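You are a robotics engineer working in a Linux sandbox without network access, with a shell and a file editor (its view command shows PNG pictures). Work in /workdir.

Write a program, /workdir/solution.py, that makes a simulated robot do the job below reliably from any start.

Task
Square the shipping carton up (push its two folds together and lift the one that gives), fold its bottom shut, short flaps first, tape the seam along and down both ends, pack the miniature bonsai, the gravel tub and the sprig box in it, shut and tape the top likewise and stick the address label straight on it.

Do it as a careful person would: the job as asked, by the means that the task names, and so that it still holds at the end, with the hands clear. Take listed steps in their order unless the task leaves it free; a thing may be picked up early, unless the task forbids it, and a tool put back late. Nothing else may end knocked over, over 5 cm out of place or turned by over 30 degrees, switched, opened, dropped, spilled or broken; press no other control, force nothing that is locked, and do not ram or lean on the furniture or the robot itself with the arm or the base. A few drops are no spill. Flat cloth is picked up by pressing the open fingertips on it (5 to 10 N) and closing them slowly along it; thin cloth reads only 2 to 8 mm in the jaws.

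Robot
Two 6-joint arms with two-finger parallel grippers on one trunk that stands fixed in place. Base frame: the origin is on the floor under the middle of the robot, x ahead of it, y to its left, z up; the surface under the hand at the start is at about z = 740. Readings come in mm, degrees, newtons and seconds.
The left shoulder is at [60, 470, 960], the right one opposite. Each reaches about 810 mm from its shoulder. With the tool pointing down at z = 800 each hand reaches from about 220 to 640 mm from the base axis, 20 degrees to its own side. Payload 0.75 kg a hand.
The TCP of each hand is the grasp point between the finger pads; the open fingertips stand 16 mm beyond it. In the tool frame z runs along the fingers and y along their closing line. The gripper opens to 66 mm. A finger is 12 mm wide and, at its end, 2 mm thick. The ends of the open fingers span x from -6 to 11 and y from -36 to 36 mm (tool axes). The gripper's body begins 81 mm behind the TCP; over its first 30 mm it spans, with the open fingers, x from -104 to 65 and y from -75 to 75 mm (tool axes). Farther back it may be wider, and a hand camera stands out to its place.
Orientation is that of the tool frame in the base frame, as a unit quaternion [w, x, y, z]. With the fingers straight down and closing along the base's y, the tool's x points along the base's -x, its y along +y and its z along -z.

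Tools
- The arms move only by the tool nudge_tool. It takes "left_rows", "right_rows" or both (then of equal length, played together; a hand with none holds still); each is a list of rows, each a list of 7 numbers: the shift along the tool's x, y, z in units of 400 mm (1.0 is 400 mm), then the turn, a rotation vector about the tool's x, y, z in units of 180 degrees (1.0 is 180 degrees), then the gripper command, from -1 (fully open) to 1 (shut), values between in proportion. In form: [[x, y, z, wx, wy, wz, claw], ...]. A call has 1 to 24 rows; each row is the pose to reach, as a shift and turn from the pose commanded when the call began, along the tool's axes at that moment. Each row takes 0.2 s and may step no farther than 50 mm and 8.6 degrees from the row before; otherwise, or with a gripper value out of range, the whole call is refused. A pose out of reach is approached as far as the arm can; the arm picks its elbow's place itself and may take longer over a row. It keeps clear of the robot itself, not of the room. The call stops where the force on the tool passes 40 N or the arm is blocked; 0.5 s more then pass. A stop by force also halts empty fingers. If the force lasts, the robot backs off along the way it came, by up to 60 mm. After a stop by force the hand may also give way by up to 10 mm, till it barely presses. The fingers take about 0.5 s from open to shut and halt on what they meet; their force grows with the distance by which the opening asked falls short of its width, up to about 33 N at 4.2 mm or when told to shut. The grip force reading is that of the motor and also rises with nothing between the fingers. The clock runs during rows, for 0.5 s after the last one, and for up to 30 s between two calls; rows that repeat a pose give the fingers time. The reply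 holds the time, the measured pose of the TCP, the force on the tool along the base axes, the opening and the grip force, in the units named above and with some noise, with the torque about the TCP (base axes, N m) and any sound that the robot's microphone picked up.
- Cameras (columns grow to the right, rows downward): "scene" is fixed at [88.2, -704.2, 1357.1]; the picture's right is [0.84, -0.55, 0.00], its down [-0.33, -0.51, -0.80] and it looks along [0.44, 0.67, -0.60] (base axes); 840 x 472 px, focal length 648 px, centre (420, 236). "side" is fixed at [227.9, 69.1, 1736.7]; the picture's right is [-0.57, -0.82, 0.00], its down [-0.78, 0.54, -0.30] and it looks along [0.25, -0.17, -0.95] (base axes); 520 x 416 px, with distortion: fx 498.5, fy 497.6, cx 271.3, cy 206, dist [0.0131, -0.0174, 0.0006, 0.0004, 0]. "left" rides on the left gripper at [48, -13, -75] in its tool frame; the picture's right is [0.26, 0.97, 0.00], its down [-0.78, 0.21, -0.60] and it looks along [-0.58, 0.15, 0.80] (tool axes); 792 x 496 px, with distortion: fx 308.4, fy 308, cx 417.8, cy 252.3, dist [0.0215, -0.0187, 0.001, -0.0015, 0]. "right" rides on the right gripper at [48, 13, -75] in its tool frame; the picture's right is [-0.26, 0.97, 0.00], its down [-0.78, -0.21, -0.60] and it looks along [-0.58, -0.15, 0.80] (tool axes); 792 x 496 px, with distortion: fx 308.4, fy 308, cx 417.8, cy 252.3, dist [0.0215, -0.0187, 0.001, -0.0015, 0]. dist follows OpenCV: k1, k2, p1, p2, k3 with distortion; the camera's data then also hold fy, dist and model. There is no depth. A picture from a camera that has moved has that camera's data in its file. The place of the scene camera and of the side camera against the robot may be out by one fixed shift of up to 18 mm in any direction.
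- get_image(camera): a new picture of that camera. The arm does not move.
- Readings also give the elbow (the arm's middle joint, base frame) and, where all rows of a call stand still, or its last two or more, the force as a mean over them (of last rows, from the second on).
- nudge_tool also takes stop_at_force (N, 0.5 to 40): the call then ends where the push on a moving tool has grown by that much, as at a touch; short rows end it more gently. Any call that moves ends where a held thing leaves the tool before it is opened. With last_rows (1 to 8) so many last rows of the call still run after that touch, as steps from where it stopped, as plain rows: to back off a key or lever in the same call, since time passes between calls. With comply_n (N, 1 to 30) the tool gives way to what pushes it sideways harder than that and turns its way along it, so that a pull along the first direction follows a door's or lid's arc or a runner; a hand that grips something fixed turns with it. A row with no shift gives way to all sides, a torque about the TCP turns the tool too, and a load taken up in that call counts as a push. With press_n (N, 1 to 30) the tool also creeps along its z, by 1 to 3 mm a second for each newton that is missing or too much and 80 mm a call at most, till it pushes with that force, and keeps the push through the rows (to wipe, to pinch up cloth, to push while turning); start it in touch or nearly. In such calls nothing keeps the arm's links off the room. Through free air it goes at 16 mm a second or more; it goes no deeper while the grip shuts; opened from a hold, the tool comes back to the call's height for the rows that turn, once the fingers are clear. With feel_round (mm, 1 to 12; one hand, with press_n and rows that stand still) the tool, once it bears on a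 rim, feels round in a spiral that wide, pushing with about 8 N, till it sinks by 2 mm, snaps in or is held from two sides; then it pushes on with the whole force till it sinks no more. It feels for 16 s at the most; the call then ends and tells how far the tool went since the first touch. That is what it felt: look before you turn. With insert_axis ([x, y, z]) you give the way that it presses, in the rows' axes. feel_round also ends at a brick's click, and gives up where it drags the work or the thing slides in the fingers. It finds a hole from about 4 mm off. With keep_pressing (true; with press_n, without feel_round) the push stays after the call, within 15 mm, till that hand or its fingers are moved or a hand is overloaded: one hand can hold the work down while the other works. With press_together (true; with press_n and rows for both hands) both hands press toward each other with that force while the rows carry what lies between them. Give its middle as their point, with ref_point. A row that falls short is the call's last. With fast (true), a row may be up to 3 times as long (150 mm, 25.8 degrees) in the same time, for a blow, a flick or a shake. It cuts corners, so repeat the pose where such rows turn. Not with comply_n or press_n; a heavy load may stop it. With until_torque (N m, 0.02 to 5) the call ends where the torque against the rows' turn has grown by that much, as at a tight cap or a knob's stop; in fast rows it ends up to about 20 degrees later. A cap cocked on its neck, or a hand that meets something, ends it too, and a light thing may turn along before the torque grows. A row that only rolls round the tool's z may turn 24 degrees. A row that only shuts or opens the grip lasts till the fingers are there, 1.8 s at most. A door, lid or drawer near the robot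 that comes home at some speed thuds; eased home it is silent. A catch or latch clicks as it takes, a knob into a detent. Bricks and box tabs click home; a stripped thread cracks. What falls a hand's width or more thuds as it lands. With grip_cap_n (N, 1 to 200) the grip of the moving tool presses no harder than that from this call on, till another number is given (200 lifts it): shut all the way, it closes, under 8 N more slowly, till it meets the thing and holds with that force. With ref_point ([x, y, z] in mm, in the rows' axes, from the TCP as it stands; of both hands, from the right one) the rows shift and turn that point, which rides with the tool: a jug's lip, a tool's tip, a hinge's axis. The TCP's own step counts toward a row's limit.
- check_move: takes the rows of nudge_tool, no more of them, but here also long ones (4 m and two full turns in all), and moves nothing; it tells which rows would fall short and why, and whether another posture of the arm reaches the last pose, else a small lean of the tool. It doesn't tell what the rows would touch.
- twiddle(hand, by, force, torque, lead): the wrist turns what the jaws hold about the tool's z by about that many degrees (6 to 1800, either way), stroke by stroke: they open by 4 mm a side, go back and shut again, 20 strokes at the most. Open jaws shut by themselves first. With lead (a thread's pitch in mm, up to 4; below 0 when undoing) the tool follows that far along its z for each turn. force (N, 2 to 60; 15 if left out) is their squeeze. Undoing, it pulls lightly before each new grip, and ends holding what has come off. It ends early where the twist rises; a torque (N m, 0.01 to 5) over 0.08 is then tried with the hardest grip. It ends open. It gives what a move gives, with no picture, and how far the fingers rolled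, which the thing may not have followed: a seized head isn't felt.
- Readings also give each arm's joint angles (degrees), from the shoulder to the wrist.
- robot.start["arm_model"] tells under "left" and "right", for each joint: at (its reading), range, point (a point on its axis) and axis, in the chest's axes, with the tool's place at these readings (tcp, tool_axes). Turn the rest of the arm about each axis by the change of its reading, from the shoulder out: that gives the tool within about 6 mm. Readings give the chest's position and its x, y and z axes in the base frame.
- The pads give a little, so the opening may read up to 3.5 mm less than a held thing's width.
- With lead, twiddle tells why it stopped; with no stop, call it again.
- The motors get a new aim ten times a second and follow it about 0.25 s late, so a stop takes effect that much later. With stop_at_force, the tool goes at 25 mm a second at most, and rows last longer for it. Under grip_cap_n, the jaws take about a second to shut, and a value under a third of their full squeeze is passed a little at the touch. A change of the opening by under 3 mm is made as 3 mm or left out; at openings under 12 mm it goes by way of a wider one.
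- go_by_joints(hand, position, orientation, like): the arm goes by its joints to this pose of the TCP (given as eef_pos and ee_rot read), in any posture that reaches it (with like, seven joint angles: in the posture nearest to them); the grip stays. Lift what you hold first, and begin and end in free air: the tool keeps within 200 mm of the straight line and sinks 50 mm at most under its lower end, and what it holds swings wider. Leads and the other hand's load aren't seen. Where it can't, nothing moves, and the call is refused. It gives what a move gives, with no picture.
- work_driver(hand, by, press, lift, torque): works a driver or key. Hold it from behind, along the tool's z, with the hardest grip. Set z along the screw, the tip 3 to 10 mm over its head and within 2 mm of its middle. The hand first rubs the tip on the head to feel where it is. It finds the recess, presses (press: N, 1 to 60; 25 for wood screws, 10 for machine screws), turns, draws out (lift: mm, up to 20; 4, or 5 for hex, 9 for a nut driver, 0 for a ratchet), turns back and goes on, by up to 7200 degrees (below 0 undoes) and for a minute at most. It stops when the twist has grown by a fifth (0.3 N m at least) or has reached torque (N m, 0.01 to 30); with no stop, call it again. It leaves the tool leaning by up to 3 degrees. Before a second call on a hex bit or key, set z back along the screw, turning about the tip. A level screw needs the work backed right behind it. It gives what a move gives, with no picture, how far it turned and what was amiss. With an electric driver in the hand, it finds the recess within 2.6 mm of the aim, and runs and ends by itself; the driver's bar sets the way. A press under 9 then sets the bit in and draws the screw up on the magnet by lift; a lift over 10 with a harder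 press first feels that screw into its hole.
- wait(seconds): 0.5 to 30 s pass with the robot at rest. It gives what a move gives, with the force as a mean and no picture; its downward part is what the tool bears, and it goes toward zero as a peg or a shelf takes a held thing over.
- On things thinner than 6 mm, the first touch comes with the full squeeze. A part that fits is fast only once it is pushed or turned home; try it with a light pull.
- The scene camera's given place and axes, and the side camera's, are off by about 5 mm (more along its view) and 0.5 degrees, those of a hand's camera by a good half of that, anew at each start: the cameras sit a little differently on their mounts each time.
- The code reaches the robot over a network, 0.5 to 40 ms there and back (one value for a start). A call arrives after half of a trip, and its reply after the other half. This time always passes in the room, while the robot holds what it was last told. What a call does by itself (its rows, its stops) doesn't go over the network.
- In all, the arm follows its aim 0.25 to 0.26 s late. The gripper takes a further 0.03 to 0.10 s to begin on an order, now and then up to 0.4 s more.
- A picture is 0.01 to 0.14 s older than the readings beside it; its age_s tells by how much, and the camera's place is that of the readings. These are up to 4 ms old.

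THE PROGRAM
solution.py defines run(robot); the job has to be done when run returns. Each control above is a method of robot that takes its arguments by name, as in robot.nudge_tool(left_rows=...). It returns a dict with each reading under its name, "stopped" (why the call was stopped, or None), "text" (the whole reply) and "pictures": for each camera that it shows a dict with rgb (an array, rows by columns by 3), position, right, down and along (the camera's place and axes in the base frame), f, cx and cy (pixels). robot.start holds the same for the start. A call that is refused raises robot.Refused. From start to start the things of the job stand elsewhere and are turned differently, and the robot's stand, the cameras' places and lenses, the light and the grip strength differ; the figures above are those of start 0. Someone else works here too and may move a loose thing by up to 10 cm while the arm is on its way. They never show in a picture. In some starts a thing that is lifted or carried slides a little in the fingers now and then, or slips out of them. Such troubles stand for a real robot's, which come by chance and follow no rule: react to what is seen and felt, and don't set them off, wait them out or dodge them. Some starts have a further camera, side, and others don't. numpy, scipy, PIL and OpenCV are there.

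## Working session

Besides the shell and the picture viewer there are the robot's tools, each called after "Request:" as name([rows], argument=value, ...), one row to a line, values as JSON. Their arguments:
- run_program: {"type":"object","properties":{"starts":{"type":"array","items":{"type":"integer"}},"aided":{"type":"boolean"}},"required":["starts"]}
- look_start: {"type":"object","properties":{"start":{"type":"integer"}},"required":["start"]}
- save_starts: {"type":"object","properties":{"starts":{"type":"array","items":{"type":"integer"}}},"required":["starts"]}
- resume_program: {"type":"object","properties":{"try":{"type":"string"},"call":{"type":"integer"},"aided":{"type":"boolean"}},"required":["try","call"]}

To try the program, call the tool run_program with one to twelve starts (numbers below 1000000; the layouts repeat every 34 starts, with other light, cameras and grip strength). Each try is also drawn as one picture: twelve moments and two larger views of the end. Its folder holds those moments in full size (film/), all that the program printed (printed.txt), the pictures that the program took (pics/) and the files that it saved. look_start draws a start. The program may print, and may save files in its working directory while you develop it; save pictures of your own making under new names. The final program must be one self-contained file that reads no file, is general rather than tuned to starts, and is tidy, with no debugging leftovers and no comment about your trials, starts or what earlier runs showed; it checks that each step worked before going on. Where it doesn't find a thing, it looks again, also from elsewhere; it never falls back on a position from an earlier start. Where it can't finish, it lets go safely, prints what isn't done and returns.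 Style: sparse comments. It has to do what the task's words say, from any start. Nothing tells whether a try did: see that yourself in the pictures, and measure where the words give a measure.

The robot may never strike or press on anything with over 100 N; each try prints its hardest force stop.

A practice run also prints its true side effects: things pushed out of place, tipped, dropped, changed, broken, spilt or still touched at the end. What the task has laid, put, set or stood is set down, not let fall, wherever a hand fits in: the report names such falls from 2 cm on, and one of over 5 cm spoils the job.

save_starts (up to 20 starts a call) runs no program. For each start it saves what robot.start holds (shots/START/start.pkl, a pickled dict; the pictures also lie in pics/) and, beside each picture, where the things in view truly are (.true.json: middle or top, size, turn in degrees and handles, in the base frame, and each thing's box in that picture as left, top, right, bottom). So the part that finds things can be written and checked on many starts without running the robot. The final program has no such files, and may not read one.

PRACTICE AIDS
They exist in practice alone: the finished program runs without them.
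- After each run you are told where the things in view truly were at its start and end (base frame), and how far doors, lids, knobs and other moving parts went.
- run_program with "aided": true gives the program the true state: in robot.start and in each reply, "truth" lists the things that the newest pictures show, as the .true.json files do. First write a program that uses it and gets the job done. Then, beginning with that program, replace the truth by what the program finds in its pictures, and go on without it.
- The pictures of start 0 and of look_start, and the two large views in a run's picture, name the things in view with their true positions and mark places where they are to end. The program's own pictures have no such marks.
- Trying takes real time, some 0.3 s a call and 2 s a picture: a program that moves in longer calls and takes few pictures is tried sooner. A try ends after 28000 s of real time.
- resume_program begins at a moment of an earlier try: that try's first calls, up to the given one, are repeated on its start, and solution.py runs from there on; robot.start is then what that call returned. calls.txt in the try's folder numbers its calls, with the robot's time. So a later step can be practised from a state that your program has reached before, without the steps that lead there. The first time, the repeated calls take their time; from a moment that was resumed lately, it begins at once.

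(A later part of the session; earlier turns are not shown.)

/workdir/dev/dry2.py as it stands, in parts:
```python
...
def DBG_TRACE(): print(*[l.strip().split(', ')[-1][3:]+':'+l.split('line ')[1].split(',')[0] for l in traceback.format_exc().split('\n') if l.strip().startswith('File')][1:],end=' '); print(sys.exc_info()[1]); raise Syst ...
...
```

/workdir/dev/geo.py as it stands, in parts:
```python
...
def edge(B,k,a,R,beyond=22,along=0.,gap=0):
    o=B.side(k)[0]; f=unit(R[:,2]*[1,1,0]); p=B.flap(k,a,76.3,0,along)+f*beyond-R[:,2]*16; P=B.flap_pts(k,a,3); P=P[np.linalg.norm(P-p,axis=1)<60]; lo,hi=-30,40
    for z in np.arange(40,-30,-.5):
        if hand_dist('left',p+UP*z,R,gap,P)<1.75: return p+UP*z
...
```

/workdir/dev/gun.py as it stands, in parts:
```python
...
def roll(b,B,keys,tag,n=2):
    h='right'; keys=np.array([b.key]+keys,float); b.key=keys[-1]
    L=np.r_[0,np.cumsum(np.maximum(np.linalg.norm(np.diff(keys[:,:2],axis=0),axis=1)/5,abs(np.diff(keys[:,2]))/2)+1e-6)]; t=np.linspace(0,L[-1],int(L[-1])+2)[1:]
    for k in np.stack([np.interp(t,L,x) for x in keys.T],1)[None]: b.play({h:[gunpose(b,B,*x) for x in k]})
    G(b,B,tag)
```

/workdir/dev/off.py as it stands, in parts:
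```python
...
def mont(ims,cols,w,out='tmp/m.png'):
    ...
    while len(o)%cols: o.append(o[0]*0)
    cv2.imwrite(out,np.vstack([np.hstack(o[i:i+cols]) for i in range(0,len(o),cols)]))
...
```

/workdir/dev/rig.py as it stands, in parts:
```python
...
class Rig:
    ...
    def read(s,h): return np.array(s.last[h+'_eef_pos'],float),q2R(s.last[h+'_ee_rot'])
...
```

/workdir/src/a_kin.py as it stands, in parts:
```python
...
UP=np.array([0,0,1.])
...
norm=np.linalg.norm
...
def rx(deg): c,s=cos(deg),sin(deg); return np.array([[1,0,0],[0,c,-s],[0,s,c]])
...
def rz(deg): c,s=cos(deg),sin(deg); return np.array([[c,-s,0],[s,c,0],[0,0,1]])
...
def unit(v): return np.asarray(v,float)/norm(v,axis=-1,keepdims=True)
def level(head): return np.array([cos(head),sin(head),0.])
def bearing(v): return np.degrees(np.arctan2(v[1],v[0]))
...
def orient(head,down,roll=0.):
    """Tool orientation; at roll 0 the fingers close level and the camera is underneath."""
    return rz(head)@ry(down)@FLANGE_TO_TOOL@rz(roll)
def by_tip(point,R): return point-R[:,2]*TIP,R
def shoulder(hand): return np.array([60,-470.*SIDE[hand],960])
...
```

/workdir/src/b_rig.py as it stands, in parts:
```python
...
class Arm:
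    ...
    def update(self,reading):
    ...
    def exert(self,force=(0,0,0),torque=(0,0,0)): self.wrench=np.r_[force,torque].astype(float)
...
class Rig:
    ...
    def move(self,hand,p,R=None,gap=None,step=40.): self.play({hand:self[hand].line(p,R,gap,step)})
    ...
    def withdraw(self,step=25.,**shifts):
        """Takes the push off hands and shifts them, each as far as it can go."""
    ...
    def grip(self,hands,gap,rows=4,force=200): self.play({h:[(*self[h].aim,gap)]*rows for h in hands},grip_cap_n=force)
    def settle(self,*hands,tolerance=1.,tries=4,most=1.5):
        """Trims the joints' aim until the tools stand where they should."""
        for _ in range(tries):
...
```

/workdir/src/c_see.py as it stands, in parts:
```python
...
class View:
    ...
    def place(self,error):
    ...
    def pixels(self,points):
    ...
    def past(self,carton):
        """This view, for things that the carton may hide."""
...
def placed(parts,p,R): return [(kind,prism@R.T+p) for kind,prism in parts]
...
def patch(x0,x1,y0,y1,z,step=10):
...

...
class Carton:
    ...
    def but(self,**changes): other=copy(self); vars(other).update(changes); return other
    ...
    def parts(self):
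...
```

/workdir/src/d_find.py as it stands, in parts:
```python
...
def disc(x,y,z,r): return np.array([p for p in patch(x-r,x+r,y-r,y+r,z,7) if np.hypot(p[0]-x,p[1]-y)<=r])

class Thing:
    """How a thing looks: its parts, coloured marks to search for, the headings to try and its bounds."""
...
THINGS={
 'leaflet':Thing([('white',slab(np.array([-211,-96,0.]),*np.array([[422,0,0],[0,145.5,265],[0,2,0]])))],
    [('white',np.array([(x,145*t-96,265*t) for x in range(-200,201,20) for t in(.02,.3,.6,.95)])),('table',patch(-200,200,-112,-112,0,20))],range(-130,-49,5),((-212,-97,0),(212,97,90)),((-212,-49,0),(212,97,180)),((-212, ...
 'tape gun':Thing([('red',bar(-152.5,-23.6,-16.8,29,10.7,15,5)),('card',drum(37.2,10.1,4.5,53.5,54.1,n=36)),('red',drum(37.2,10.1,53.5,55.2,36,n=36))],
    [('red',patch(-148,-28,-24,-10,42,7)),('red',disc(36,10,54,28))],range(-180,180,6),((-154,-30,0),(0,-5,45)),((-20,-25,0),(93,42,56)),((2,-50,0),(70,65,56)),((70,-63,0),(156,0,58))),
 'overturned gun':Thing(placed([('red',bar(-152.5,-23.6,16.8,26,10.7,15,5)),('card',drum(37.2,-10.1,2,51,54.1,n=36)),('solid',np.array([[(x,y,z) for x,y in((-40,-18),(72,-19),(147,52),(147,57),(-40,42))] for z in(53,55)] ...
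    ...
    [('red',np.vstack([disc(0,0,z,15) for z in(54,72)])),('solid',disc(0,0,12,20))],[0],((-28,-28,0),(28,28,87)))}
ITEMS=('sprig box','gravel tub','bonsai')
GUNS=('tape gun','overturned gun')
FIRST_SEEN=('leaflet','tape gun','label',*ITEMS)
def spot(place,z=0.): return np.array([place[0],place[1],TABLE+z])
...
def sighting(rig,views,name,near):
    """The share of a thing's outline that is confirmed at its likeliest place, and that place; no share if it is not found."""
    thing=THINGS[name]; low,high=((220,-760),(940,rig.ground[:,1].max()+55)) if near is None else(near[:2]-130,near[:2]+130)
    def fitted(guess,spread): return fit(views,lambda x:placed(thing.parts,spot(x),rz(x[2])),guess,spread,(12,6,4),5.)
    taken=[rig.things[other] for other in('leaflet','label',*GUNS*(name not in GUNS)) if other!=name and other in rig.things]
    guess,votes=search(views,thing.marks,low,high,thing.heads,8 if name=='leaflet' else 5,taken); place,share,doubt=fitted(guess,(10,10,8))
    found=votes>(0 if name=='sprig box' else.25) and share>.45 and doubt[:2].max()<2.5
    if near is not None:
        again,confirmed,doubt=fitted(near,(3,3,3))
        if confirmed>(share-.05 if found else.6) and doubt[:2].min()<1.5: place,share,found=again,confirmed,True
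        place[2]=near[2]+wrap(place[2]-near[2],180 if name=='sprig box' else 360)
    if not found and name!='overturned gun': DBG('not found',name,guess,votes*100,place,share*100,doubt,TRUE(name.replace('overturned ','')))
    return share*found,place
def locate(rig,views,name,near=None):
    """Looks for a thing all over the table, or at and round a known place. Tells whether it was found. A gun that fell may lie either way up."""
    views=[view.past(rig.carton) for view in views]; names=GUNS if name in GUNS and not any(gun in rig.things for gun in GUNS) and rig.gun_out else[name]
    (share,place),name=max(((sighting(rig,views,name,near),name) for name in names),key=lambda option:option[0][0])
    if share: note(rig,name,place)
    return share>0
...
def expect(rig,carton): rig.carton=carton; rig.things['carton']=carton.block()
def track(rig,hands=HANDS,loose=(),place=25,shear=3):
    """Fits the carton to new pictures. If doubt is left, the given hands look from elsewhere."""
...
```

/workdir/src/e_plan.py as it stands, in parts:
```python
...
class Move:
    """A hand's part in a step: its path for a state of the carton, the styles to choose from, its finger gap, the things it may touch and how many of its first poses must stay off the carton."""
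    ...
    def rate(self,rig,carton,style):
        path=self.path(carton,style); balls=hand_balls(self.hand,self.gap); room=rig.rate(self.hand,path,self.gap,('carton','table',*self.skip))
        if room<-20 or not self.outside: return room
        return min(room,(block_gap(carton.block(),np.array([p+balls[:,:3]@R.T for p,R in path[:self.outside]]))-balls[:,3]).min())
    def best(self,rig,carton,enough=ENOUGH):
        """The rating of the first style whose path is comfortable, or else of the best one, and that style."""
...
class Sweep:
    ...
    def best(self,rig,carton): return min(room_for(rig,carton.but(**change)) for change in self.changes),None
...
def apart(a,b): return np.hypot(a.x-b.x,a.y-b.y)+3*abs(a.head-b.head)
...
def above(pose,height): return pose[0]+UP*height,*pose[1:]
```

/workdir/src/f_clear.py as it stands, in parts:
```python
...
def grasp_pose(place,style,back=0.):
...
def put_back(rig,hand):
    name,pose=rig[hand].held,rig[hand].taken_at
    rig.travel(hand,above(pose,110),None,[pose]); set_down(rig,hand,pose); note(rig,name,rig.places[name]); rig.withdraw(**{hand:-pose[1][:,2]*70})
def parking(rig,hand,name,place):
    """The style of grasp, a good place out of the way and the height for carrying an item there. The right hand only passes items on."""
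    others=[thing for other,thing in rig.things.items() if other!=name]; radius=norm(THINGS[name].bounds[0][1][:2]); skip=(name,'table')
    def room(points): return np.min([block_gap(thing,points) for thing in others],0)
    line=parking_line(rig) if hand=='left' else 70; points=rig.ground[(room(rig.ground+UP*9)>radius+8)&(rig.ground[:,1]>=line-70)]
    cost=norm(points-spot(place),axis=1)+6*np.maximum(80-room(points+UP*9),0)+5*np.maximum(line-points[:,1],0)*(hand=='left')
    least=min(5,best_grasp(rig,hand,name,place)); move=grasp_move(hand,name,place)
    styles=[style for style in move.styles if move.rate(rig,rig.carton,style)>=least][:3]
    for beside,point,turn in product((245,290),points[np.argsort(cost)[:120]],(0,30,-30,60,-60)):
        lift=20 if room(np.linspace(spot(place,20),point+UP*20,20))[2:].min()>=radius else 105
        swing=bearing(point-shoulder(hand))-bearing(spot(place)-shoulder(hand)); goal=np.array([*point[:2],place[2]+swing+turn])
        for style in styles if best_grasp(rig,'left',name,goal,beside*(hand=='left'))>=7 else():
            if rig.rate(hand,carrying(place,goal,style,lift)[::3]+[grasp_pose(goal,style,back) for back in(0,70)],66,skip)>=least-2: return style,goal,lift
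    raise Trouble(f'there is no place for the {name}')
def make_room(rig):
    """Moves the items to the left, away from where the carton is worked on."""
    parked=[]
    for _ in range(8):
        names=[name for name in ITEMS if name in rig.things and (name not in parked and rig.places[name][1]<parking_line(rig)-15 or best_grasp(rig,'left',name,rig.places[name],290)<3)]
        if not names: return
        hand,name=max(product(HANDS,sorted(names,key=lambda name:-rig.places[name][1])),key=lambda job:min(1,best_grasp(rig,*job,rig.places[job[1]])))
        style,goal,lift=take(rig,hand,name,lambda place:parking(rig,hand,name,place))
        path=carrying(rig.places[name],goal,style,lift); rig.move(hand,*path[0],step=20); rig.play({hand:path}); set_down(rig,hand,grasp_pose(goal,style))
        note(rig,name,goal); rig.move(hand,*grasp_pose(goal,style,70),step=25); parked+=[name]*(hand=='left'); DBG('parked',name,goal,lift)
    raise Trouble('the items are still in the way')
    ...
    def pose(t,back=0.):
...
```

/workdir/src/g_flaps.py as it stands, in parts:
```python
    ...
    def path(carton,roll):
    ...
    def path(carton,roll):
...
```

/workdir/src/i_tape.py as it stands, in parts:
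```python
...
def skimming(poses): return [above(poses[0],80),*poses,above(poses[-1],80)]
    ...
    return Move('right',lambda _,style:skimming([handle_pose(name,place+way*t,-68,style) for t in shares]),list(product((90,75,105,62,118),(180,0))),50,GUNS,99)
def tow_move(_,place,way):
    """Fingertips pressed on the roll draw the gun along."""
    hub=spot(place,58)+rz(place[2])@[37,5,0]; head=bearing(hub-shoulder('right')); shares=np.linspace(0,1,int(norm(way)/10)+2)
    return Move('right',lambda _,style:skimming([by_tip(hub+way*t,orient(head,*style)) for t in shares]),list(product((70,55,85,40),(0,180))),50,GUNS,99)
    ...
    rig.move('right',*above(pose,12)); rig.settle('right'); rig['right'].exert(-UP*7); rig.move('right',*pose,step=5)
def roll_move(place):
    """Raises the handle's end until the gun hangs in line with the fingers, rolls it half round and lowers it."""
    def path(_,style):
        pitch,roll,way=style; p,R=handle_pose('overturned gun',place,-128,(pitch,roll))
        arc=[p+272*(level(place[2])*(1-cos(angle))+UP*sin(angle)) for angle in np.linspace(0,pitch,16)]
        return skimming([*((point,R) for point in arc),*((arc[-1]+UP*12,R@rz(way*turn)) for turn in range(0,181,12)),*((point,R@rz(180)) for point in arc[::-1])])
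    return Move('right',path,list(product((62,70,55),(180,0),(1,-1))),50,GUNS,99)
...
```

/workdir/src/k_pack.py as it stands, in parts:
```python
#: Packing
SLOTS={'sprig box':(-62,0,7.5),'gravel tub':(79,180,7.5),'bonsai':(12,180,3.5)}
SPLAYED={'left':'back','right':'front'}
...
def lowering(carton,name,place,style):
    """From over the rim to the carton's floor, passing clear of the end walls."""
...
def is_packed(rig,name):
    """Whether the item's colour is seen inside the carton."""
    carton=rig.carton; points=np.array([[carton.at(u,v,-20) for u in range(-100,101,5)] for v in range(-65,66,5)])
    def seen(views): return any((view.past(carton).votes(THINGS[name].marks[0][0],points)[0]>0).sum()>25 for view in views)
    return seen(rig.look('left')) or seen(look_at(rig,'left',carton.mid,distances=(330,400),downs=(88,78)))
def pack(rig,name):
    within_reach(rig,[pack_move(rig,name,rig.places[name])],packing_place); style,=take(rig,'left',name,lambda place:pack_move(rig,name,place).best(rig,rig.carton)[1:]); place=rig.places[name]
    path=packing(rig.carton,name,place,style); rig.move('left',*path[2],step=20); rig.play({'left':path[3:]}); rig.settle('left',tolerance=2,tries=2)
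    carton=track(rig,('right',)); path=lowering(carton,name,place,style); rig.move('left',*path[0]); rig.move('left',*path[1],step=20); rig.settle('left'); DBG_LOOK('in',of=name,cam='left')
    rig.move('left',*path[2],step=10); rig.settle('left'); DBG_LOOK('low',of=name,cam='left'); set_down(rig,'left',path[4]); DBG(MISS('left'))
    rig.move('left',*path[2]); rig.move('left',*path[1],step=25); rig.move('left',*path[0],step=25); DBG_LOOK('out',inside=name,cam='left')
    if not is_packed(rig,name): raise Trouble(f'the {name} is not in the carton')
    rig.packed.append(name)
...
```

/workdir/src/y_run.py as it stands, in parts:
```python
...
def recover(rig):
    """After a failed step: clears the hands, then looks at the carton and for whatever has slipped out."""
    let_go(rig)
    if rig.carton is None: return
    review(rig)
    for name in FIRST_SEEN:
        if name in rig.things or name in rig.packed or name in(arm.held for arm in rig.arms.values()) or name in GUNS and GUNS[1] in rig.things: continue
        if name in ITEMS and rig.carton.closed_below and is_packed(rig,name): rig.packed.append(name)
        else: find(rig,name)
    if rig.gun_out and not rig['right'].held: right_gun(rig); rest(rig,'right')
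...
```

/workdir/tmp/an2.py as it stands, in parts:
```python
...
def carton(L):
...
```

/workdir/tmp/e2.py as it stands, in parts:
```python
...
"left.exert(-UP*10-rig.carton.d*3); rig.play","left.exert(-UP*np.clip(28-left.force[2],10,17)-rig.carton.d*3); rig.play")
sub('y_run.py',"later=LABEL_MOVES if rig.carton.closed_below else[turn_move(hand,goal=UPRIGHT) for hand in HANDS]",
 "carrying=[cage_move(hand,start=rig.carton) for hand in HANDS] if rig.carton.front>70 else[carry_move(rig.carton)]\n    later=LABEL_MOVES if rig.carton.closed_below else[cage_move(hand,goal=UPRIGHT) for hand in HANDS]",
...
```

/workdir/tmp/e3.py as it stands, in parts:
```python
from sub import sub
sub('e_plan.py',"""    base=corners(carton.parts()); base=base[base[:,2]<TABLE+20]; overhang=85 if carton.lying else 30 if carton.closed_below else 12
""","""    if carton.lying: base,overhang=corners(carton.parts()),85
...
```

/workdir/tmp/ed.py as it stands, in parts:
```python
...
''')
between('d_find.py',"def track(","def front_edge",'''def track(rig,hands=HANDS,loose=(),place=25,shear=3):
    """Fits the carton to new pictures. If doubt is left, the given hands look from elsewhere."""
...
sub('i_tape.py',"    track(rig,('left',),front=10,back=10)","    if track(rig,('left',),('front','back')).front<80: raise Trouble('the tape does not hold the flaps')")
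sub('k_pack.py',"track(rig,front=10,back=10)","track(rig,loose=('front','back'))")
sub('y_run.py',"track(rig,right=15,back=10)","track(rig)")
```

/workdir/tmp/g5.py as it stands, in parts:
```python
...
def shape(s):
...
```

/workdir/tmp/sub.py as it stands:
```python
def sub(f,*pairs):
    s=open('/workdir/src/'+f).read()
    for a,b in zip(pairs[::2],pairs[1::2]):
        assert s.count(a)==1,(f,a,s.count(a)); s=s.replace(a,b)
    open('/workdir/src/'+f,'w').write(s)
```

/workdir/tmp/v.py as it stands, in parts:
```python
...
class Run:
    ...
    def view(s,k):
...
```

```bash
cd /workdir && sed -n '76,200p' src/i_tape.py; grep -n -E "^def (placed|bar|drum|slab|brick|patch|search|fit|edges|colour_is)" -A6 src/c_see.py | cut -c1-250 | head -90; cat tmp/v.py | head -30
```

```text
def righting(rig,name,place):
    """The next thing to do with a fallen gun: roll it over, or bring it nearer to a better place. Returns the path, the way to take hold and the goal."""
    if name=='overturned gun' and workable(rig,name,place): move=roll_move(place); return move.path(None,move.best(rig,rig.carton,2)[1]),partial(close_on_handle,force=14),place
    outline=corners(THINGS[name].parts)[::3]; x,y,head=rig.gun_home
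    def room(way): return min(block_gap(thing,outline@rz((place+way)[2]).T+spot(place+way)).min() for other,thing in rig.things.items() if other not in GUNS)
    whole=[np.r_[goal[:2]-place[:2],wrap(goal[2]-place[2])] for goal in map(np.array,product((min(x,510),470),(y,-545),(head,30,-30))) if workable(rig,name,goal)]
    whole+=[way-[0,0,360*np.sign(way[2])] for way in whole]+[way*[1,1,.5] for way in whole]
    turning=[way*share for share in(1,.6,.3) for way in whole]; straight=[way*[1,1,0] for way in turning if norm(way[:2])>20]
    for way,mover,take_hold in[*((way,slide_move,close_on_handle) for way in turning),*((way,tow_move,press_on_roll) for way in straight)]:
        if min(room(way*t) for t in np.linspace(0,1,12))<min(5,room(0*way)-3): continue
        move=mover(name,place,way); rating,style=move.best(rig,rig.carton,2)
        if rating>-1: return move.path(None,style),take_hold,place+way
    raise Trouble('the fallen tape gun is out of reach')
def right_gun(rig):
    """Gets a gun that has fallen to where it can be taken, and the right way up."""
    for _ in range(7):
        name=next(name for name in GUNS if name in rig.things)
        if name=='tape gun' and workable(rig,name,rig.places[name]): return
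        place,_=close_in(rig,'right',name,lambda place:righting(rig,name,place),lambda place,planned:planned[0],50); path,take_hold,goal=righting(rig,name,place); DBG('right gun',name,place,goal)
        take_hold(rig,path[1]); del rig.things[name]; rig.places['tape gun']=goal
        rig.play({'right':path[2:-1]}); rig['right'].exert(); rig.grip(['right'],50); rig.move('right',*path[-1]); find(rig,'tape gun',('right',))
    raise Trouble('the tape gun does not lie where it can be taken')
class Stroke:
    """Leads the gun's roller through keys: u, z, the gun's swing, and the push along u and z."""
    def __init__(self,rig,key): self.rig,self.key=rig,key; self.trim=self.torque=self.seen_under=np.zeros(3); rig.heard=''
    @property
    def rips(self): return self.rig.heard.count('rip')
    @property
    def flex(self): return spin((self.torque-self.seen_under)*GUN_FLEX)
    @property
    def roller(self):
        carton=self.rig.carton; p,R=self.rig['right'].pose; centre,axes=gun_at((p,self.flex.T@R),self.rig.gun)
        return (centre+axes@ROLLER-carton.mid)@rz(carton.head)
    def look(self):
        see_grip(self.rig); self.seen_under=self.torque; DBG(self.key,'rol',self.roller,'grip',self.rig.gun,'trim',self.trim,'rips',self.rips,'snap'*('snap' in self.rig.heard))
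    def through(self,*keys,step=7.):
        rig=self.rig; carton,right=rig.carton,rig['right']; keys=np.array([self.key,*keys],float); self.key=keys[-1]; steps=np.abs(np.diff(keys,axis=0))
        rows=np.r_[0,np.cumsum(np.max([norm(steps[:,:2],axis=1)/step,steps[:,2]/4,norm(steps[:,3:],axis=1)/4.1],0)+1e-6)]; marks=np.linspace(0,rows[-1],int(rows[-1])+2)[1:]
        for u,z,swing,along,upward in zip(*(np.interp(marks,rows,column) for column in keys.T)):
            p,R=gun_pose(carton,rig.gun,u,z,swing); force=carton.d*along+UP*upward; self.torque=cross(carton.at(u,0,z)-p,force)/1000; free=[along==0,True,upward==0]
            right.exert(force+UP*3,self.torque); rig.play({'right':[(p+rz(carton.head)@(self.trim*free),self.flex@R)]})
            self.trim=np.clip(self.trim+.4*([u,0,z]-self.roller),-8,8)*free
            if norm(right.miss)>26: raise Trouble('the tape gun is stuck')
    def land(self,way,target,outward,normal):
        """The strip must go on right behind an edge, so the roller is set down there with care. Tells whether it did."""
        before=self.rips; swing=way[-1][2]; outward,normal=np.array(outward),np.array(normal)
        for inward in(0,6):
            point=target-outward*inward; self.through(*way,(*(point+normal*9),swing,0,0)); self.look(); self.through((*(point+normal*3),swing,0,0))
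            for out,push in((0,2),(0,4),(0,6),(0,8),(3,8),(6,8),(9,8)):
                self.through((*(point+outward*out),swing,*-normal*push)); self.look()
                if (self.roller[::2]-point)@normal<-9: break
                if self.rips>before: return True
        return False
def steady(rig,down,along):
    left=rig['left']; left.exert(rig.carton.d*along-UP*down); rig.play({'left':[left.aim]})
def tape_first_end(rig,stroke):
    """The roller also feels whether the carton has given way."""
    steady(rig,12,3); stroke.look(); stroke.through((ON_END,12,141,0,0),(ON_END,12,141,-8,0)); stroke.look(); stroke.through((ON_END,44,131,-8,0),step=5); stroke.look()
    slid=ON_END-stroke.roller[0]; stroke.through((128,54,129,0,0)); steady(rig,9,0)
    if slid>7: x,y,_=rig.carton.at(3-slid,0,0); expect(rig,rig.carton.but(x=x,y=y))
    return stroke.rips>=2
def tape_seam(rig,stroke):
    """Half way along, the left hand makes room and only steadies the carton."""
    before=stroke.rips; carton,left=rig.carton,rig['left']
    if not stroke.land([(133,ON_TOP+10,124,0,0)],(99,ON_TOP),(1,0),(0,1)): return False
    stroke.through((88,ON_TOP,121,0,-8),step=4); stroke.look(); stroke.through((-10,ON_TOP,91,0,-8),step=5)
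    if stroke.rips<before+5: return False
    left.exert(); rig.shift('left',UP*14,step=8); rig.move('left',*press_pose(carton,*ASIDE,15),40,20); rig.move('left',*press_pose(carton,*ASIDE,2)); rig.settle('left')
    left.exert(-UP*10); rig.move('left',*press_pose(carton,*ASIDE))
    for u,swing in((-70,67),(-91,58),(-100,55)): stroke.look(); stroke.through((u,ON_TOP,swing,0,-8),step=5)
    stroke.through((-103,ON_TOP+3,38,0,0)); return stroke.rips>=before+11
def tape_last_end(rig,stroke):
    """Tipping the gun at the bottom brings its blade to the tape."""
    before=stroke.rips; steady(rig,14 if rig.carton.closed_below else 18,-3)
    if not stroke.land([(-134,ON_TOP+5,33,0,0)],(-ON_END,44),(0,1),(-1,0)): return False
    stroke.through((-ON_END,32,32,8,0),step=4); stroke.look(); stroke.through((-ON_END,12,32,8,0),step=5); stroke.look(); laid=stroke.rips>=before+2 and 'snap' not in rig.heard
    stroke.through((-ON_END,12,56,7,0)); stroke.look(); stroke.through((-142,20,55,0,0),step=30); return laid
def lay_tape(rig):
    """One strip: up the right end, along the seam and down the left end."""
    carton,left,right=rig.carton,rig['left'],rig['right']; stroke=Stroke(rig,(142,12,141,0,0))
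    rig.travel('right',gun_pose(carton,rig.gun,150,92,118),None,stroke_path(carton,rig.gun)); right.exert(UP*3); stroke.look()
    rig.move('right',*gun_pose(carton,rig.gun,142,12,141),step=20); rig.settle('right',most=3)
    try:
        if not(tape_first_end(rig,stroke) and tape_seam(rig,stroke) and tape_last_end(rig,stroke)): raise Trouble('the tape did not take')
    finally:
        u,_,swing=stroke.key[:3]
        if right.held:
            right.exert(UP*3)
            for key in((u+8*np.sign(u),ON_TOP+50,max(swing,60)),(150,ON_TOP+110,110)): rig.play({'right':right.toward(*gun_pose(carton,rig.gun,*key))})
        rig.withdraw(left=UP*70-left.aim[1][:,2]*30); left.hold(None)
    if track(rig,('left',),('front','back')).front<80: raise Trouble('the tape does not hold the flaps')
7:def colour_is(kind,colours):
8-    """How well balanced colours (log red/green, log green/blue, log brightness) suit a kind of surface."""
9-    a,b,light=np.moveaxis(colours,-1,0)
10-    if kind=='table': return ramp(-a,.12,.22)*ramp(-np.abs(b),-.3,-.2)
11-    if kind=='solid': return 1-colour_is('table',colours)
12-    if kind=='card': return ramp(a+b,.16,.3)*ramp(a,-.02,.06)*ramp(b-.4*a,-.1,0)
13-    if kind=='red': return ramp(a,.4,.6)*ramp(-np.abs(b),-.45,-.33)
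--
71:def slab(corner,a,b,c): ring=corner+np.array([a*0,a,a+b,b]); return np.array([ring,ring+c])
72:def brick(low,high): low=np.array(low,float); return slab(low,*np.diag(high-low))
73:def drum(x,y,z0,z1,r0,r1=None,n=20):
74-    angles=np.arange(n)*360/n
75-    return np.array([np.c_[x+r*cos(angles),y+r*sin(angles),np.full(n,z)] for z,r in((z0,r0),(z1,r1 or r0))])
76:def bar(x0,x1,y,z,half_width,half_height,radius):
77-    angles=np.arange(15,360,30); ring=np.c_[cos(angles),sin(angles)]; ring=np.sign(ring)*(np.array([half_width,half_height])-radius)+radius*ring+(y,z)
78-    return np.array([np.c_[np.full(12,x),ring] for x in(x0,x1)])
79:def placed(parts,p,R): return [(kind,prism@R.T+p) for kind,prism in parts]
80-def faces(prism):
81-    """Outward normals and offsets of a prism's sides and two caps."""
82-    ring=prism[0]; cap=cross(ring[1]-ring[0],ring[2]-ring[1]); points=np.vstack([ring,prism[:,0]])
83-    normals=unit(np.vstack([cross(np.roll(ring,-1,0)-ring,prism[1]-ring),cap,cap]))
84-    normals*=np.sign(((points-prism.mean((0,1)))*normals).sum(1))[:,None]
85-    return normals,(normals*points).sum(1)
--
114:def edges(view,parts,reach,step):
115-    """Where the picture shows the parts' outline, searched up to reach pixels to either side."""
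116-    weights,uv,normal,kinds=outline(view,parts,step)
117-    if not len(uv): return weights,uv,normal,0
118-    offsets=np.arange(-reach-4,reach+4.1,.5); line=uv[:,None]+normal[:,None]*offsets[:,None]; colours=view.sample(view.colours,line); rgb=view.sample(view.rgb,line)
119-    inside=np.zeros(line.shape[:2]); dark=colour_is('dark',colours)*np.isin(kinds,('card','solid'))[:,None]
120-    for kind in set(kinds): inside[kinds==kind]=colour_is(kind,colours[kinds==kind])
--
138:def fit(views,shape,guess,spread,reaches=(24,12,6,4),step=7.):
139-    """Fits the numbers of a shape to its outline. Returns them, the share of outline confirmed, and their uncertainty."""
140-    x=guess=np.array(guess,float)
141-    for reach in reaches:
142-        seen=[edges(view,shape(x),reach,step) for view in views]; total=sum(s[3] for s in seen)
143-        if sum(len(s[1]) for s in seen)<10: return guess,0.,np.array(spread,float)
144-        def errors(x):
--
151:def search(views,marks,low,high,heads,cell=5.,taken=()):
152-    """Best place and heading on the table for marks (kind, points on the thing), with the share of votes for it."""
153-    size=int(max(np.hypot(*points[:,:2].T).max() for _,points in marks)/cell)+1
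154-    X,Y=np.meshgrid(*(np.arange(a-size*cell,b+(size+1)*cell,cell) for a,b in zip(low,high))); layers=[]
155-    for kind,points in marks:
156-        heights=np.round(points[:,2]/6)*6
157-        for z in set(heights):
--
169:def patch(x0,x1,y0,y1,z,step=10):
170-    return np.array([(x,y,z) for x in np.linspace(x0,x1,int((x1-x0)/step)+1) for y in np.linspace(y0,y1,int((y1-y0)/step)+1)],float)
171-
172-FLAPS=('left','right','front','back')
173-class Carton:
174-    """The carton's state. u runs along the seam, v across it and z along the tube; the flaps at +z are the ones worked on."""
175-    BOARD,FLAP,TOP=3.5,76.3,57.2
import sys; sys.path.insert(0,'/workdir/dev'); from off import *
import io
def state(run,n):
    class Un(pickle.Unpickler):
        def persistent_load(s,n): return None if n=='ROBOT' else globals()[n]
    return Un(io.BytesIO(pickle.load(open(rundir(run)+'/state.pkl','rb'))[n][1])).load()
class Run:
    "R=Run(name); R.view(call) -> View (R.rig's arms stand as at that call); R.T(call) -> truth; R.pics = {call: cam}"
    def __init__(s,run):
        s.name=run; s.S=pickle.load(open(rundir(run)+'/state.pkl','rb')); s.rig=state(run,max(s.S)); s.off=s.S[min(s.S)][0]; s.L=pickle.load(open(rundir(run)+'/log.pkl','rb'))
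        s.pics={i+s.off:kw['camera'] for i,(n,kw,r) in enumerate(s.L) if n=='get_image'}; s.out=open(rundir(run)+'/out.txt').read().split('\n')
    def reading(s,k): return next(r for n,kw,r in s.L[k-s.off::-1] if 'left_eef_pos' in r)
    def at(s,k):
        for a in s.rig.arms.values(): a.update(s.reading(k))
        return s.rig
    def view(s,k):
        c=s.pics[k]; p=s.L[k-s.off][2]['pictures'][c]; return View(s.at(k),c,dict(p,rgb=cv2.imdecode(p['rgb'],1)))
    def T(s,k): return names(s.L[k-s.off][2])
    def snap(s,k): return state(s.name,max(n for n,(c,_) in s.S.items() if c<=k))
def pic(v,gain=1): return np.clip(v.rgb*gain,0,255).astype(np.uint8)[...,::-1].copy()
if __name__=='__main__':
    # v.py run cols width calls...   |   v.py run a b
    R=Run(sys.argv[1])
    if len(sys.argv)==4: print(*[f'{k}{c[0]}' for k,c in R.pics.items() if int(sys.argv[2])<=k<=int(sys.argv[3])])
    else: mont([pic(R.view(int(k))) for k in sys.argv[4:]],int(sys.argv[2]),int(sys.argv[3]))
```

```bash
cd /workdir && cat > tmp/q4.py <<'E'
import sys; sys.path.insert(0,'/workdir/tmp'); from v import *
R=Run('107_start34'); out=[]
for k in (447,450,463,464,470,471,446,449,440,443,432,434,437):
    v=R.view(k); uv=v.pixels(np.array([[708,-530,789.]]))[0]; h,w=v.rgb.shape[:2]; d=norm(v.p-[708,-530,789])
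    ok=0<uv[0]<w and 0<uv[1]<h; print(k,v.name,uv.round(),ok,round(d))
    if ok:
        r=int((648 if v.name=='scene' else 308)*210/d); im=cv2.copyMakeBorder(pic(v,1.2),r,r,r,r,cv2.BORDER_CONSTANT); out.append(cv2.resize(im[int(uv[1]):int(uv[1])+2*r,int(uv[0]):int(uv[0])+2*r],(400,400),interpolation=cv2.INTER_CUBIC))
mont(out[:8],4,350)
print([t for t in R.L[447][2]['truth'] if 'gun' in t['name']])
E
python3 tmp/q4.py
```

```text
447 scene [419. 114.] True 1390
450 scene [419. 114.] True 1390
463 right [339. 127.] True 287
464 scene [419. 114.] True 1390
470 right [ 98. -11.] False 340
471 scene [419. 114.] True 1390
446 right [501. 305.] True 460
449 right [ 629. -636.] False 260
440 left [ 362. -238.] False 673
443 right [712. 355.] True 607
432 scene [419. 114.] True 1390
434 left [256. 137.] True 774
437 right [ 18. 360.] True 575
[{'name': 'red tape gun', 'centre': [708.0, -530.0, 789.0], 'size': [307.0, 125.0, 58.0], 'yaw': 161.0, 'tilt': 90, 'foot_top_z': [676.0, 903.0], 'handles': [[796.0, -560.0, 772.0]]}]
```

View /workdir/tmp/m.png

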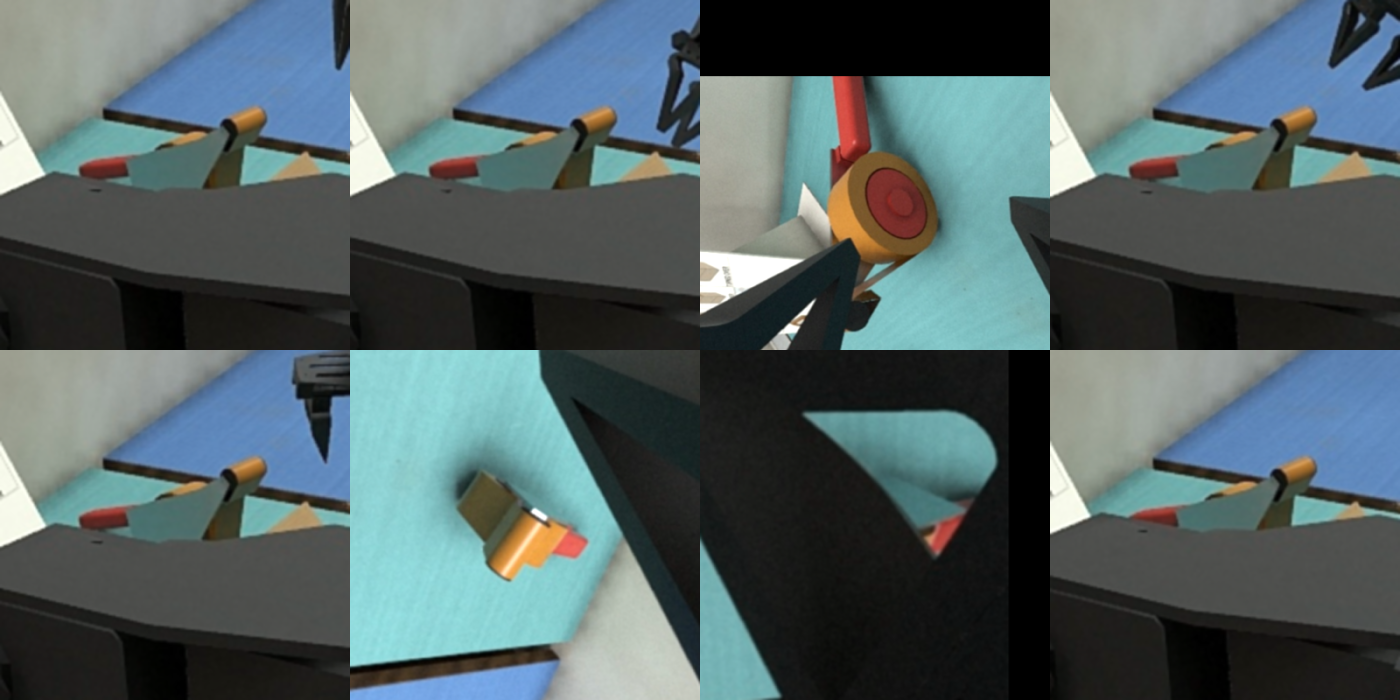

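```bash
cd /workdir/tmp && cat > e1.py <<'E'
from sub import sub
sub('f_clear.py',"rig.withdraw(**{hand:-pose[1][:,2]*70})","rig.withdraw(**{hand:-pose[1][:,2]*95})",
"for back in(0,70)]","for back in(0,95)]","grasp_pose(goal,style,70),step=25","grasp_pose(goal,style,95),step=25")
sub('k_pack.py',"'bonsai':(12,180,3.5)","'bonsai':(17,180,4.5)",
"    carton=track(rig,('right',)); path=lowering(carton,name,place,style);",
"    carton=rig.carton\n    if apart(carton,track(rig,('right',)))>20 or not rig.packed: carton=rig.carton\n    expect(rig,carton); path=lowering(carton,name,place,style);")
sub('d_find.py',"""ITEMS=('sprig box','gravel tub','bonsai')
GUNS=('tape gun','overturned gun')
""",'''def on_edge(turn,height,top):
    """The tape gun as it may come to stand after a fall."""
    R=rx(-90)@rz(turn); p=UP*height-R[:,2]*29; marks=[('red',patch(-148,-40,-17,-17,29,4)),('solid',disc(37,10,29,45)[::2])]
    return Thing(placed(THINGS['tape gun'].parts,p,R),placed(marks,p,R),range(-180,180,6),((-155,-30,0),(155,30,top)))
THINGS.update({'gun on its roll':on_edge(-20.5,50,160),'gun on its roller':on_edge(186.5,45,115)})
ITEMS=('sprig box','gravel tub','bonsai')
GUNS=('tape gun','overturned gun','gun on its roll','gun on its roller')
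''',"A gun that fell may lie either way up.","A gun that fell may lie any way up.",
"if not found and name!='overturned gun':","if not found and name not in GUNS[1:]:")
sub('y_run.py',"name in GUNS and GUNS[1] in rig.things","name in GUNS and set(GUNS)&set(rig.things)")
sub('i_tape.py','''def roll_move(place):''','''def tip_move(name,place,way):
    """The shut fingers push a gun that stands on edge over, near the top of its roll."""
    point=spot(place,38)+rz(place[2])@THINGS[name].parts[1][1].mean((0,1)); head=bearing(point-shoulder('right'))
    return Move('right',lambda _,style:skimming([by_tip(point+way*t,orient(head,*style)) for t in np.linspace(-.5,.4,14)]),list(product((70,55,85,40),(0,180))),0,GUNS,99)
def lower_shut(rig,pose): rig.grip(['right'],0); rig.move('right',*pose,step=20)
def roll_move(place):''',
'''    """The next thing to do with a fallen gun: roll it over, or bring it nearer to a better place.''','''    """The next thing to do with a fallen gun: lay it flat, roll it over, or bring it nearer to a better place.''',
'''    whole=[np.r_[goal[:2]''','''    if name in GUNS[2:]:
        way=max((level(place[2]+side)*125 for side in(-90,90)),key=lambda way:min(5,room(way*.5),room(way),tip_move(name,place,way).best(rig,rig.carton,5)[0])); move=tip_move(name,place,way)
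        return move.path(None,move.best(rig,rig.carton,5)[1]),lower_shut,place+way*.6
    whole=[np.r_[goal[:2]''',
"for _ in range(7):\n        name=next","for _ in range(9):\n        name=next")
E
python3 e1.py; cd ..; cat > tmp/q5.py <<'E'
import sys; sys.path.insert(0,'/workdir/tmp'); from v import *
R=Run('107_start34')
for ks in ((463,464),(446,463,470,471),(446,447)):
    V=[R.view(k) for k in ks]; rig=R.rig
    for name in GUNS:
        t=time.time(); s,p=sighting(rig,[v.past(rig.carton) for v in V],name,None); print(ks,name,round(s,2),p.round(),round(time.time()-t,1))
E
python3 tmp/q5.py
```

```text
Traceback (most recent call last):
  File "/workdir/tmp/q5.py", line 6, in <module>
    t=time.time(); s,p=sighting(rig,[v.past(rig.carton) for v in V],name,None); print(ks,name,round(s,2),p.round(),round(time.time()-t,1))
                       ~~~~~~~~^^^^^^^^^^^^^^^^^^^^^^^^^^^^^^^^^^^^^^^^^^^^^^^
  File "src/d_find.py", line 61, in sighting
    if not found and name not in GUNS[1:]: DBG('not found',name,guess,votes*100,place,share*100,doubt,TRUE(name.replace('overturned ','')))
                                                                                                      ^^^^
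NameError: name 'TRUE' is not defined. Did you mean: 'True'?
```

```bash
cd /workdir && cat dev/off.py | head -20; grep -q "def TRUE" dev/off.py || echo "
def TRUE(*a): return ''" >> dev/off.py; python3 tmp/q5.py
```

```text
# offline helpers: rebuild Views from logs
import sys,pickle,glob,json,time,os
os.chdir('/workdir')
for f in sorted(glob.glob('src/[a-y]_*.py')): exec(compile(open(f).read(),f,'exec'))
def DBG(*a,**k): pass
np.set_printoptions(suppress=True,linewidth=190,precision=1)
DQ={7:{'left':[.57,-.08,.19,-1.95,.07,-.21],'right':[-1.09,.26,.15,4.09,-1.73,1.7]},1:{'left':[.08,.22,-.36,-.13,.24,3.56],'right':[-.11,-.09,.37,.55,-.93,.25]}}
def rundir(d): return sorted(glob.glob(f'runs/{d}*'))[0]
def load(d):
    L=[l for l in pickle.load(open(rundir(d)+'/log.pkl','rb')) if l[0]!='note']
    for n,kw,r in L:
        for p in r['pictures'].values(): p['rgb']=cv2.imdecode(p['rgb'],1)
    return L
def shot(s):
    st=pickle.load(open(f'shots/{s}/start.pkl','rb')); T={}
    for f in glob.glob(f'shots/{s}/pics/*.true.json'):
        for t in json.load(open(f))['things']: T[t['name']]=t
    st['truth']=list(T.values()); return st
class Fake:
    def __init__(s,st): s.start=st
(463, 464) tape gun 0.0 [ 713. -532.  155.] 0.4
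(463, 464) overturned gun 0.0 [ 711. -507.  167.] 0.5
(463, 464) gun on its roll 0.85 [ 708. -527. -198.] 3.6
(463, 464) gun on its roller 0.0 [ 705. -525.   -5.] 3.1
(446, 463, 470, 471) tape gun 0.0 [ 874. -608.  -48.] 0.6
(446, 463, 470, 471) overturned gun 0.0 [ 731. -509.  162.] 0.9
(446, 463, 470, 471) gun on its roll 0.65 [ 709. -527.  162.] 6.1
(446, 463, 470, 471) gun on its roller 0.0 [ 713. -519.   -9.] 5.2
(446, 447) tape gun 0.0 [486. 376.  35.] 0.3
(446, 447) overturned gun 0.0 [926. -77. -88.] 0.5
(446, 447) gun on its roll 0.0 [ 925. -230.  102.] 3.7
(446, 447) gun on its roller 0.0 [ 921. -236.  -89.] 3.1
```

```bash
cd /workdir && cat > tmp/x_edge.py <<'E'

def experiment(rig):
    rig.gun_home=rig.places['tape gun'].copy(); rig.gun_out=True; del rig.things['tape gun']; rig.places['tape gun']=np.array([560,-380,11.]); expect(rig,rig.carton.but(x=371,y=-174,head=-53,front=90,back=90,left=90,right=90))
    for attempt in range(3):
        try: recover(rig); break
        except Trouble as t: print('Trouble',t); DBG_TRACE()
E
./bx 107_start34 6 421 tmp/x_edge.py
```

```text
(no output)
```

Request:
resume_program(try="107_start34", call=421, aided=true)

```text
start 34: the program ran to its end; ended at 775 s after 91 calls; force stops 0; side effects: none; picture: runs/108_start34/film.png
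truly, at the start (base frame, mm): shipping carton middle [378.0, -83.0, 742.0], turned -62.0 degrees; miniature bonsai middle [362.0, 198.0, 783.0], turned 145.0 degrees; shipping carton inside top [334.0, -106.0, 818.0], turned -62.0 degrees; gravel tub middle [288.0, 104.0, 771.0], turned -175.0 degrees; sprig box middle [497.0, 205.0, 757.0], turned 128.0 degrees; address label middle [607.0, 207.0, 815.0], turned -89.0 degrees; shipping carton left bottom flap middle [282.0, -94.0, 748.0], turned to 0.0 degrees (shut 90.0, open 0.0); shipping carton front bottom flap middle [294.0, -127.0, 742.0], turned to 0.0 degrees (shut 90.0, open 0.0); shipping carton left wall middle [361.0, -52.0, 748.0], turned to 2.0 degrees (shut 90.0, open 0.0); shipping carton back bottom flap middle [364.0, -260.0, 751.0], turned to 0.0 degrees (shut 90.0, open 0.0); shipping carton back wall middle [447.0, -216.0, 751.0], turned to 178.0 degrees (shut 90.0, open 0.0); shipping carton left top flap middle [441.0, -11.0, 748.0], turned to 0.0 degrees (shut 90.0, open 0.0); shipping carton front top flap middle [461.0, -40.0, 742.0], turned to 0.0 degrees (shut 90.0, open 0.0); shipping carton back top flap middle [530.0, -173.0, 751.0], turned to 0.0 degrees (shut 90.0, open 0.0)
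truly, at the end (base frame, mm): shipping carton middle [305.0, -216.0, 871.0], turned -54.0 degrees; miniature bonsai middle [364.0, 308.0, 783.0], turned 175.0 degrees; shipping carton inside top [367.0, -171.0, 921.0], turned -54.0 degrees; gravel tub middle [293.0, 409.0, 771.0], turned -132.0 degrees; sprig box middle [491.0, 308.0, 757.0], turned 138.0 degrees; address label middle [607.0, 207.0, 815.0], turned -89.0 degrees; shipping carton right bottom flap middle [414.0, -232.0, 924.0], turned to 88.8 degrees (shut 90.0, open 0.0); shipping carton front bottom flap middle [330.0, -198.0, 950.0], turned to 53.3 degrees (shut 90.0, open 0.0); shipping carton right wall middle [435.0, -264.0, 871.0], turned to 87.4 degrees (shut 90.0, open 0.0); shipping carton back bottom flap middle [408.0, -149.0, 950.0], turned to 53.2 degrees (shut 90.0, open 0.0); shipping carton right top flap middle [434.0, -263.0, 782.0], turned to 1.0 degrees (shut 90.0, open 0.0); shipping carton left bottom flap middle [325.0, -114.0, 924.0], turned to 88.9 degrees (shut 90.0, open 0.0); shipping carton front top flap middle [306.0, -215.0, 778.0], turned to 1.6 degrees (shut 90.0, open 0.0); shipping carton back wall middle [433.0, -131.0, 871.0], turned to 92.6 degrees (shut 90.0, open 0.0); shipping carton left wall middle [304.0, -83.0, 871.0], turned to 87.4 degrees (shut 90.0, open 0.0); shipping carton back top flap middle [433.0, -131.0, 778.0], turned to 0.6 degrees (shut 90.0, open 0.0)
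truly, parts that move: shipping carton left bottom flap turns from 90 (shut) to 0 (open) degrees: 0 at the start, 0 to 140.9 on the way, 88.9 at the end; shipping carton front bottom flap turns from 90 (shut) to 0 (open) degrees: 0 at the start, -1.9 to 90.3 on the way, 53.3 at the end; shipping carton left wall turns from 90 (shut) to 0 (open) degrees: 2 at the start, 2 to 132.4 on the way, 87.4 at the end; shipping carton back bottom flap turns from 90 (shut) to 0 (open) degrees: 0 at the start, -5.7 to 90.3 on the way, 53.2 at the end; shipping carton back wall turns from 90 (shut) to 0 (open) degrees: 178 at the start, 47.6 to 178 on the way, 92.6 at the end; shipping carton left top flap turns from 90 (shut) to 0 (open) degrees: 0 at the start, 0 to 0 on the way, 0 at the end; shipping carton front top flap turns from 90 (shut) to 0 (open) degrees: 0 at the start, 0 to 3.2 on the way, 1.6 at the end; shipping carton back top flap turns from 90 (shut) to 0 (open) degrees: 0 at the start, 0 to 2.9 on the way, 0.6 at the end
```

```bash
cd /workdir && ./out 108 . 200
```

```text
# runs/108_start34
== 6 tape the bottom #421
444 review <370,-171,-53.6 s87.2 90,90,54,55> 93 |T 369,-174 y-54 t90 kb53 fb53 ft2 lb89 lw87 rb89
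447 not found tape gun 430,-250,-108 0 430,-250,-108 0 3,3,3 |T 708,-530,789 y161 t90
450 not found tape gun 430,-265,54 -13.7 430,-265,54 0 3,3,3 |T 708,-530,789 y161 t90
453 not found tape gun 410,290,138 8.4 410,290,138 0 10,10,8 |T 708,-530,789 y161 t90
456 not found tape gun 410,290,138 8.4 410,290,138 0 10,10,8 |T 708,-530,789 y161 t90
459 not found tape gun 705,-545,156 15.9 706,-542,151 9 0.9,1.3,1.7 |T -
462 right gun gun on its roll 710,-528,163 731,-456,163
470 not found tape gun 816,-481,174 20 816,-481,174 0 3,3,3 |T 741,-458,789 y135 t90
Trouble the right hand cannot reach [ 756. -382.  925.]
recover:1454 right_gun:1186 close_in:757 go:741 travel:283
491 review <369,-171,-53.5 s87.1 90,90,54,54> 92 |T 369,-174 y-54 t90 kb53 fb53 ft2 lb89 lw87 rb89
Trouble the right hand cannot reach [ 756. -382.  925.]
recover:1454 right_gun:1186 close_in:757 go:741 travel:283
512 review <370,-171,-53.4 s87.1 90,90,54,55> 93 |T 369,-174 y-54 t90 kb53 fb53 ft2 lb89 lw87 rb89
Trouble the right hand cannot reach [ 756. -382.  925.]
recover:1454 right_gun:1186 close_in:757 go:741 travel:283
end 512 775.2
```

```bash
cd /workdir/tmp && cat > e1.py <<'E'
from sub import sub
s=open('../src/i_tape.py').read()
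a=s.index('def tow_move'); b=s.index('def roll_move')
s=s[:a]+'''def tow_move(name,place,way):
    """Fingertips pressed on the roll draw the gun along, or pull it over if it stands on edge."""
    start=spot(place,58)+rz(place[2])@[37,5,0]; gap=50
    if name in ON_EDGE: start=spot(place,54)+rz(place[2])@THINGS[name].parts[1][1].mean((0,1))+unit(way)*10; gap=14
    head=bearing(start-shoulder('right')); shares=np.linspace(0,1,int(norm(way)/10)+2)
    return Move('right',lambda _,style:skimming([(*by_tip(start+way*t,orient(head,*style)),gap) for t in shares]),list(product((70,55,85,40),(0,180))),50,GUNS,99)
def press_on_roll(rig,pose):
    rig.move('right',*above(pose,12)); rig.settle('right'); rig['right'].exert(-UP*7); rig.move('right',*pose,step=5)
'''+s[b:]
a=s.index('    if name in GUNS[2:]:'); b=s.index('    whole=[np.r_[goal[:2]')
s=s[:a]+s[b:]
open('../src/i_tape.py','w').write(s)
sub('i_tape.py','''    for way,mover,take_hold in[''','''    if name in ON_EDGE: turning,straight=[],sorted((level(place[2]+side)*80 for side in(-90,90)),key=lambda way:norm((place+way-rig.gun_home)[:2]))+straight
    for way,mover,take_hold in[''')
sub('d_find.py',"THINGS.update({'gun on its roll':on_edge(-20.5,50,160),'gun on its roller':on_edge(186.5,45,115)})","ON_EDGE={'gun on its roll':on_edge(-20.5,50,160),'gun on its roller':on_edge(186.5,45,115)}\nTHINGS.update(ON_EDGE)",
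"'overturned gun','gun on its roll','gun on its roller')","'overturned gun',*ON_EDGE)")
sub('e_plan.py','for p,R in path[:self.outside]','for p,R,*_ in path[:self.outside]')
E
python3 e1.py; cd ..; grep -n "def workable" -A4 src/i_tape.py; ./bx 107_start34 6 421 tmp/x_edge.py
```

```text
74:def workable(rig,name,place):
75-    """Whether a gun lying there can be rolled over or, if it is the right way up, be taken for taping."""
76-    rating,style=(gun_move if name=='tape gun' else roll_move)(place).best(rig,rig.carton,2)
77-    return rating>0 and(name!='tape gun' or style[0]<=55)
78-def righting(rig,name,place):
```

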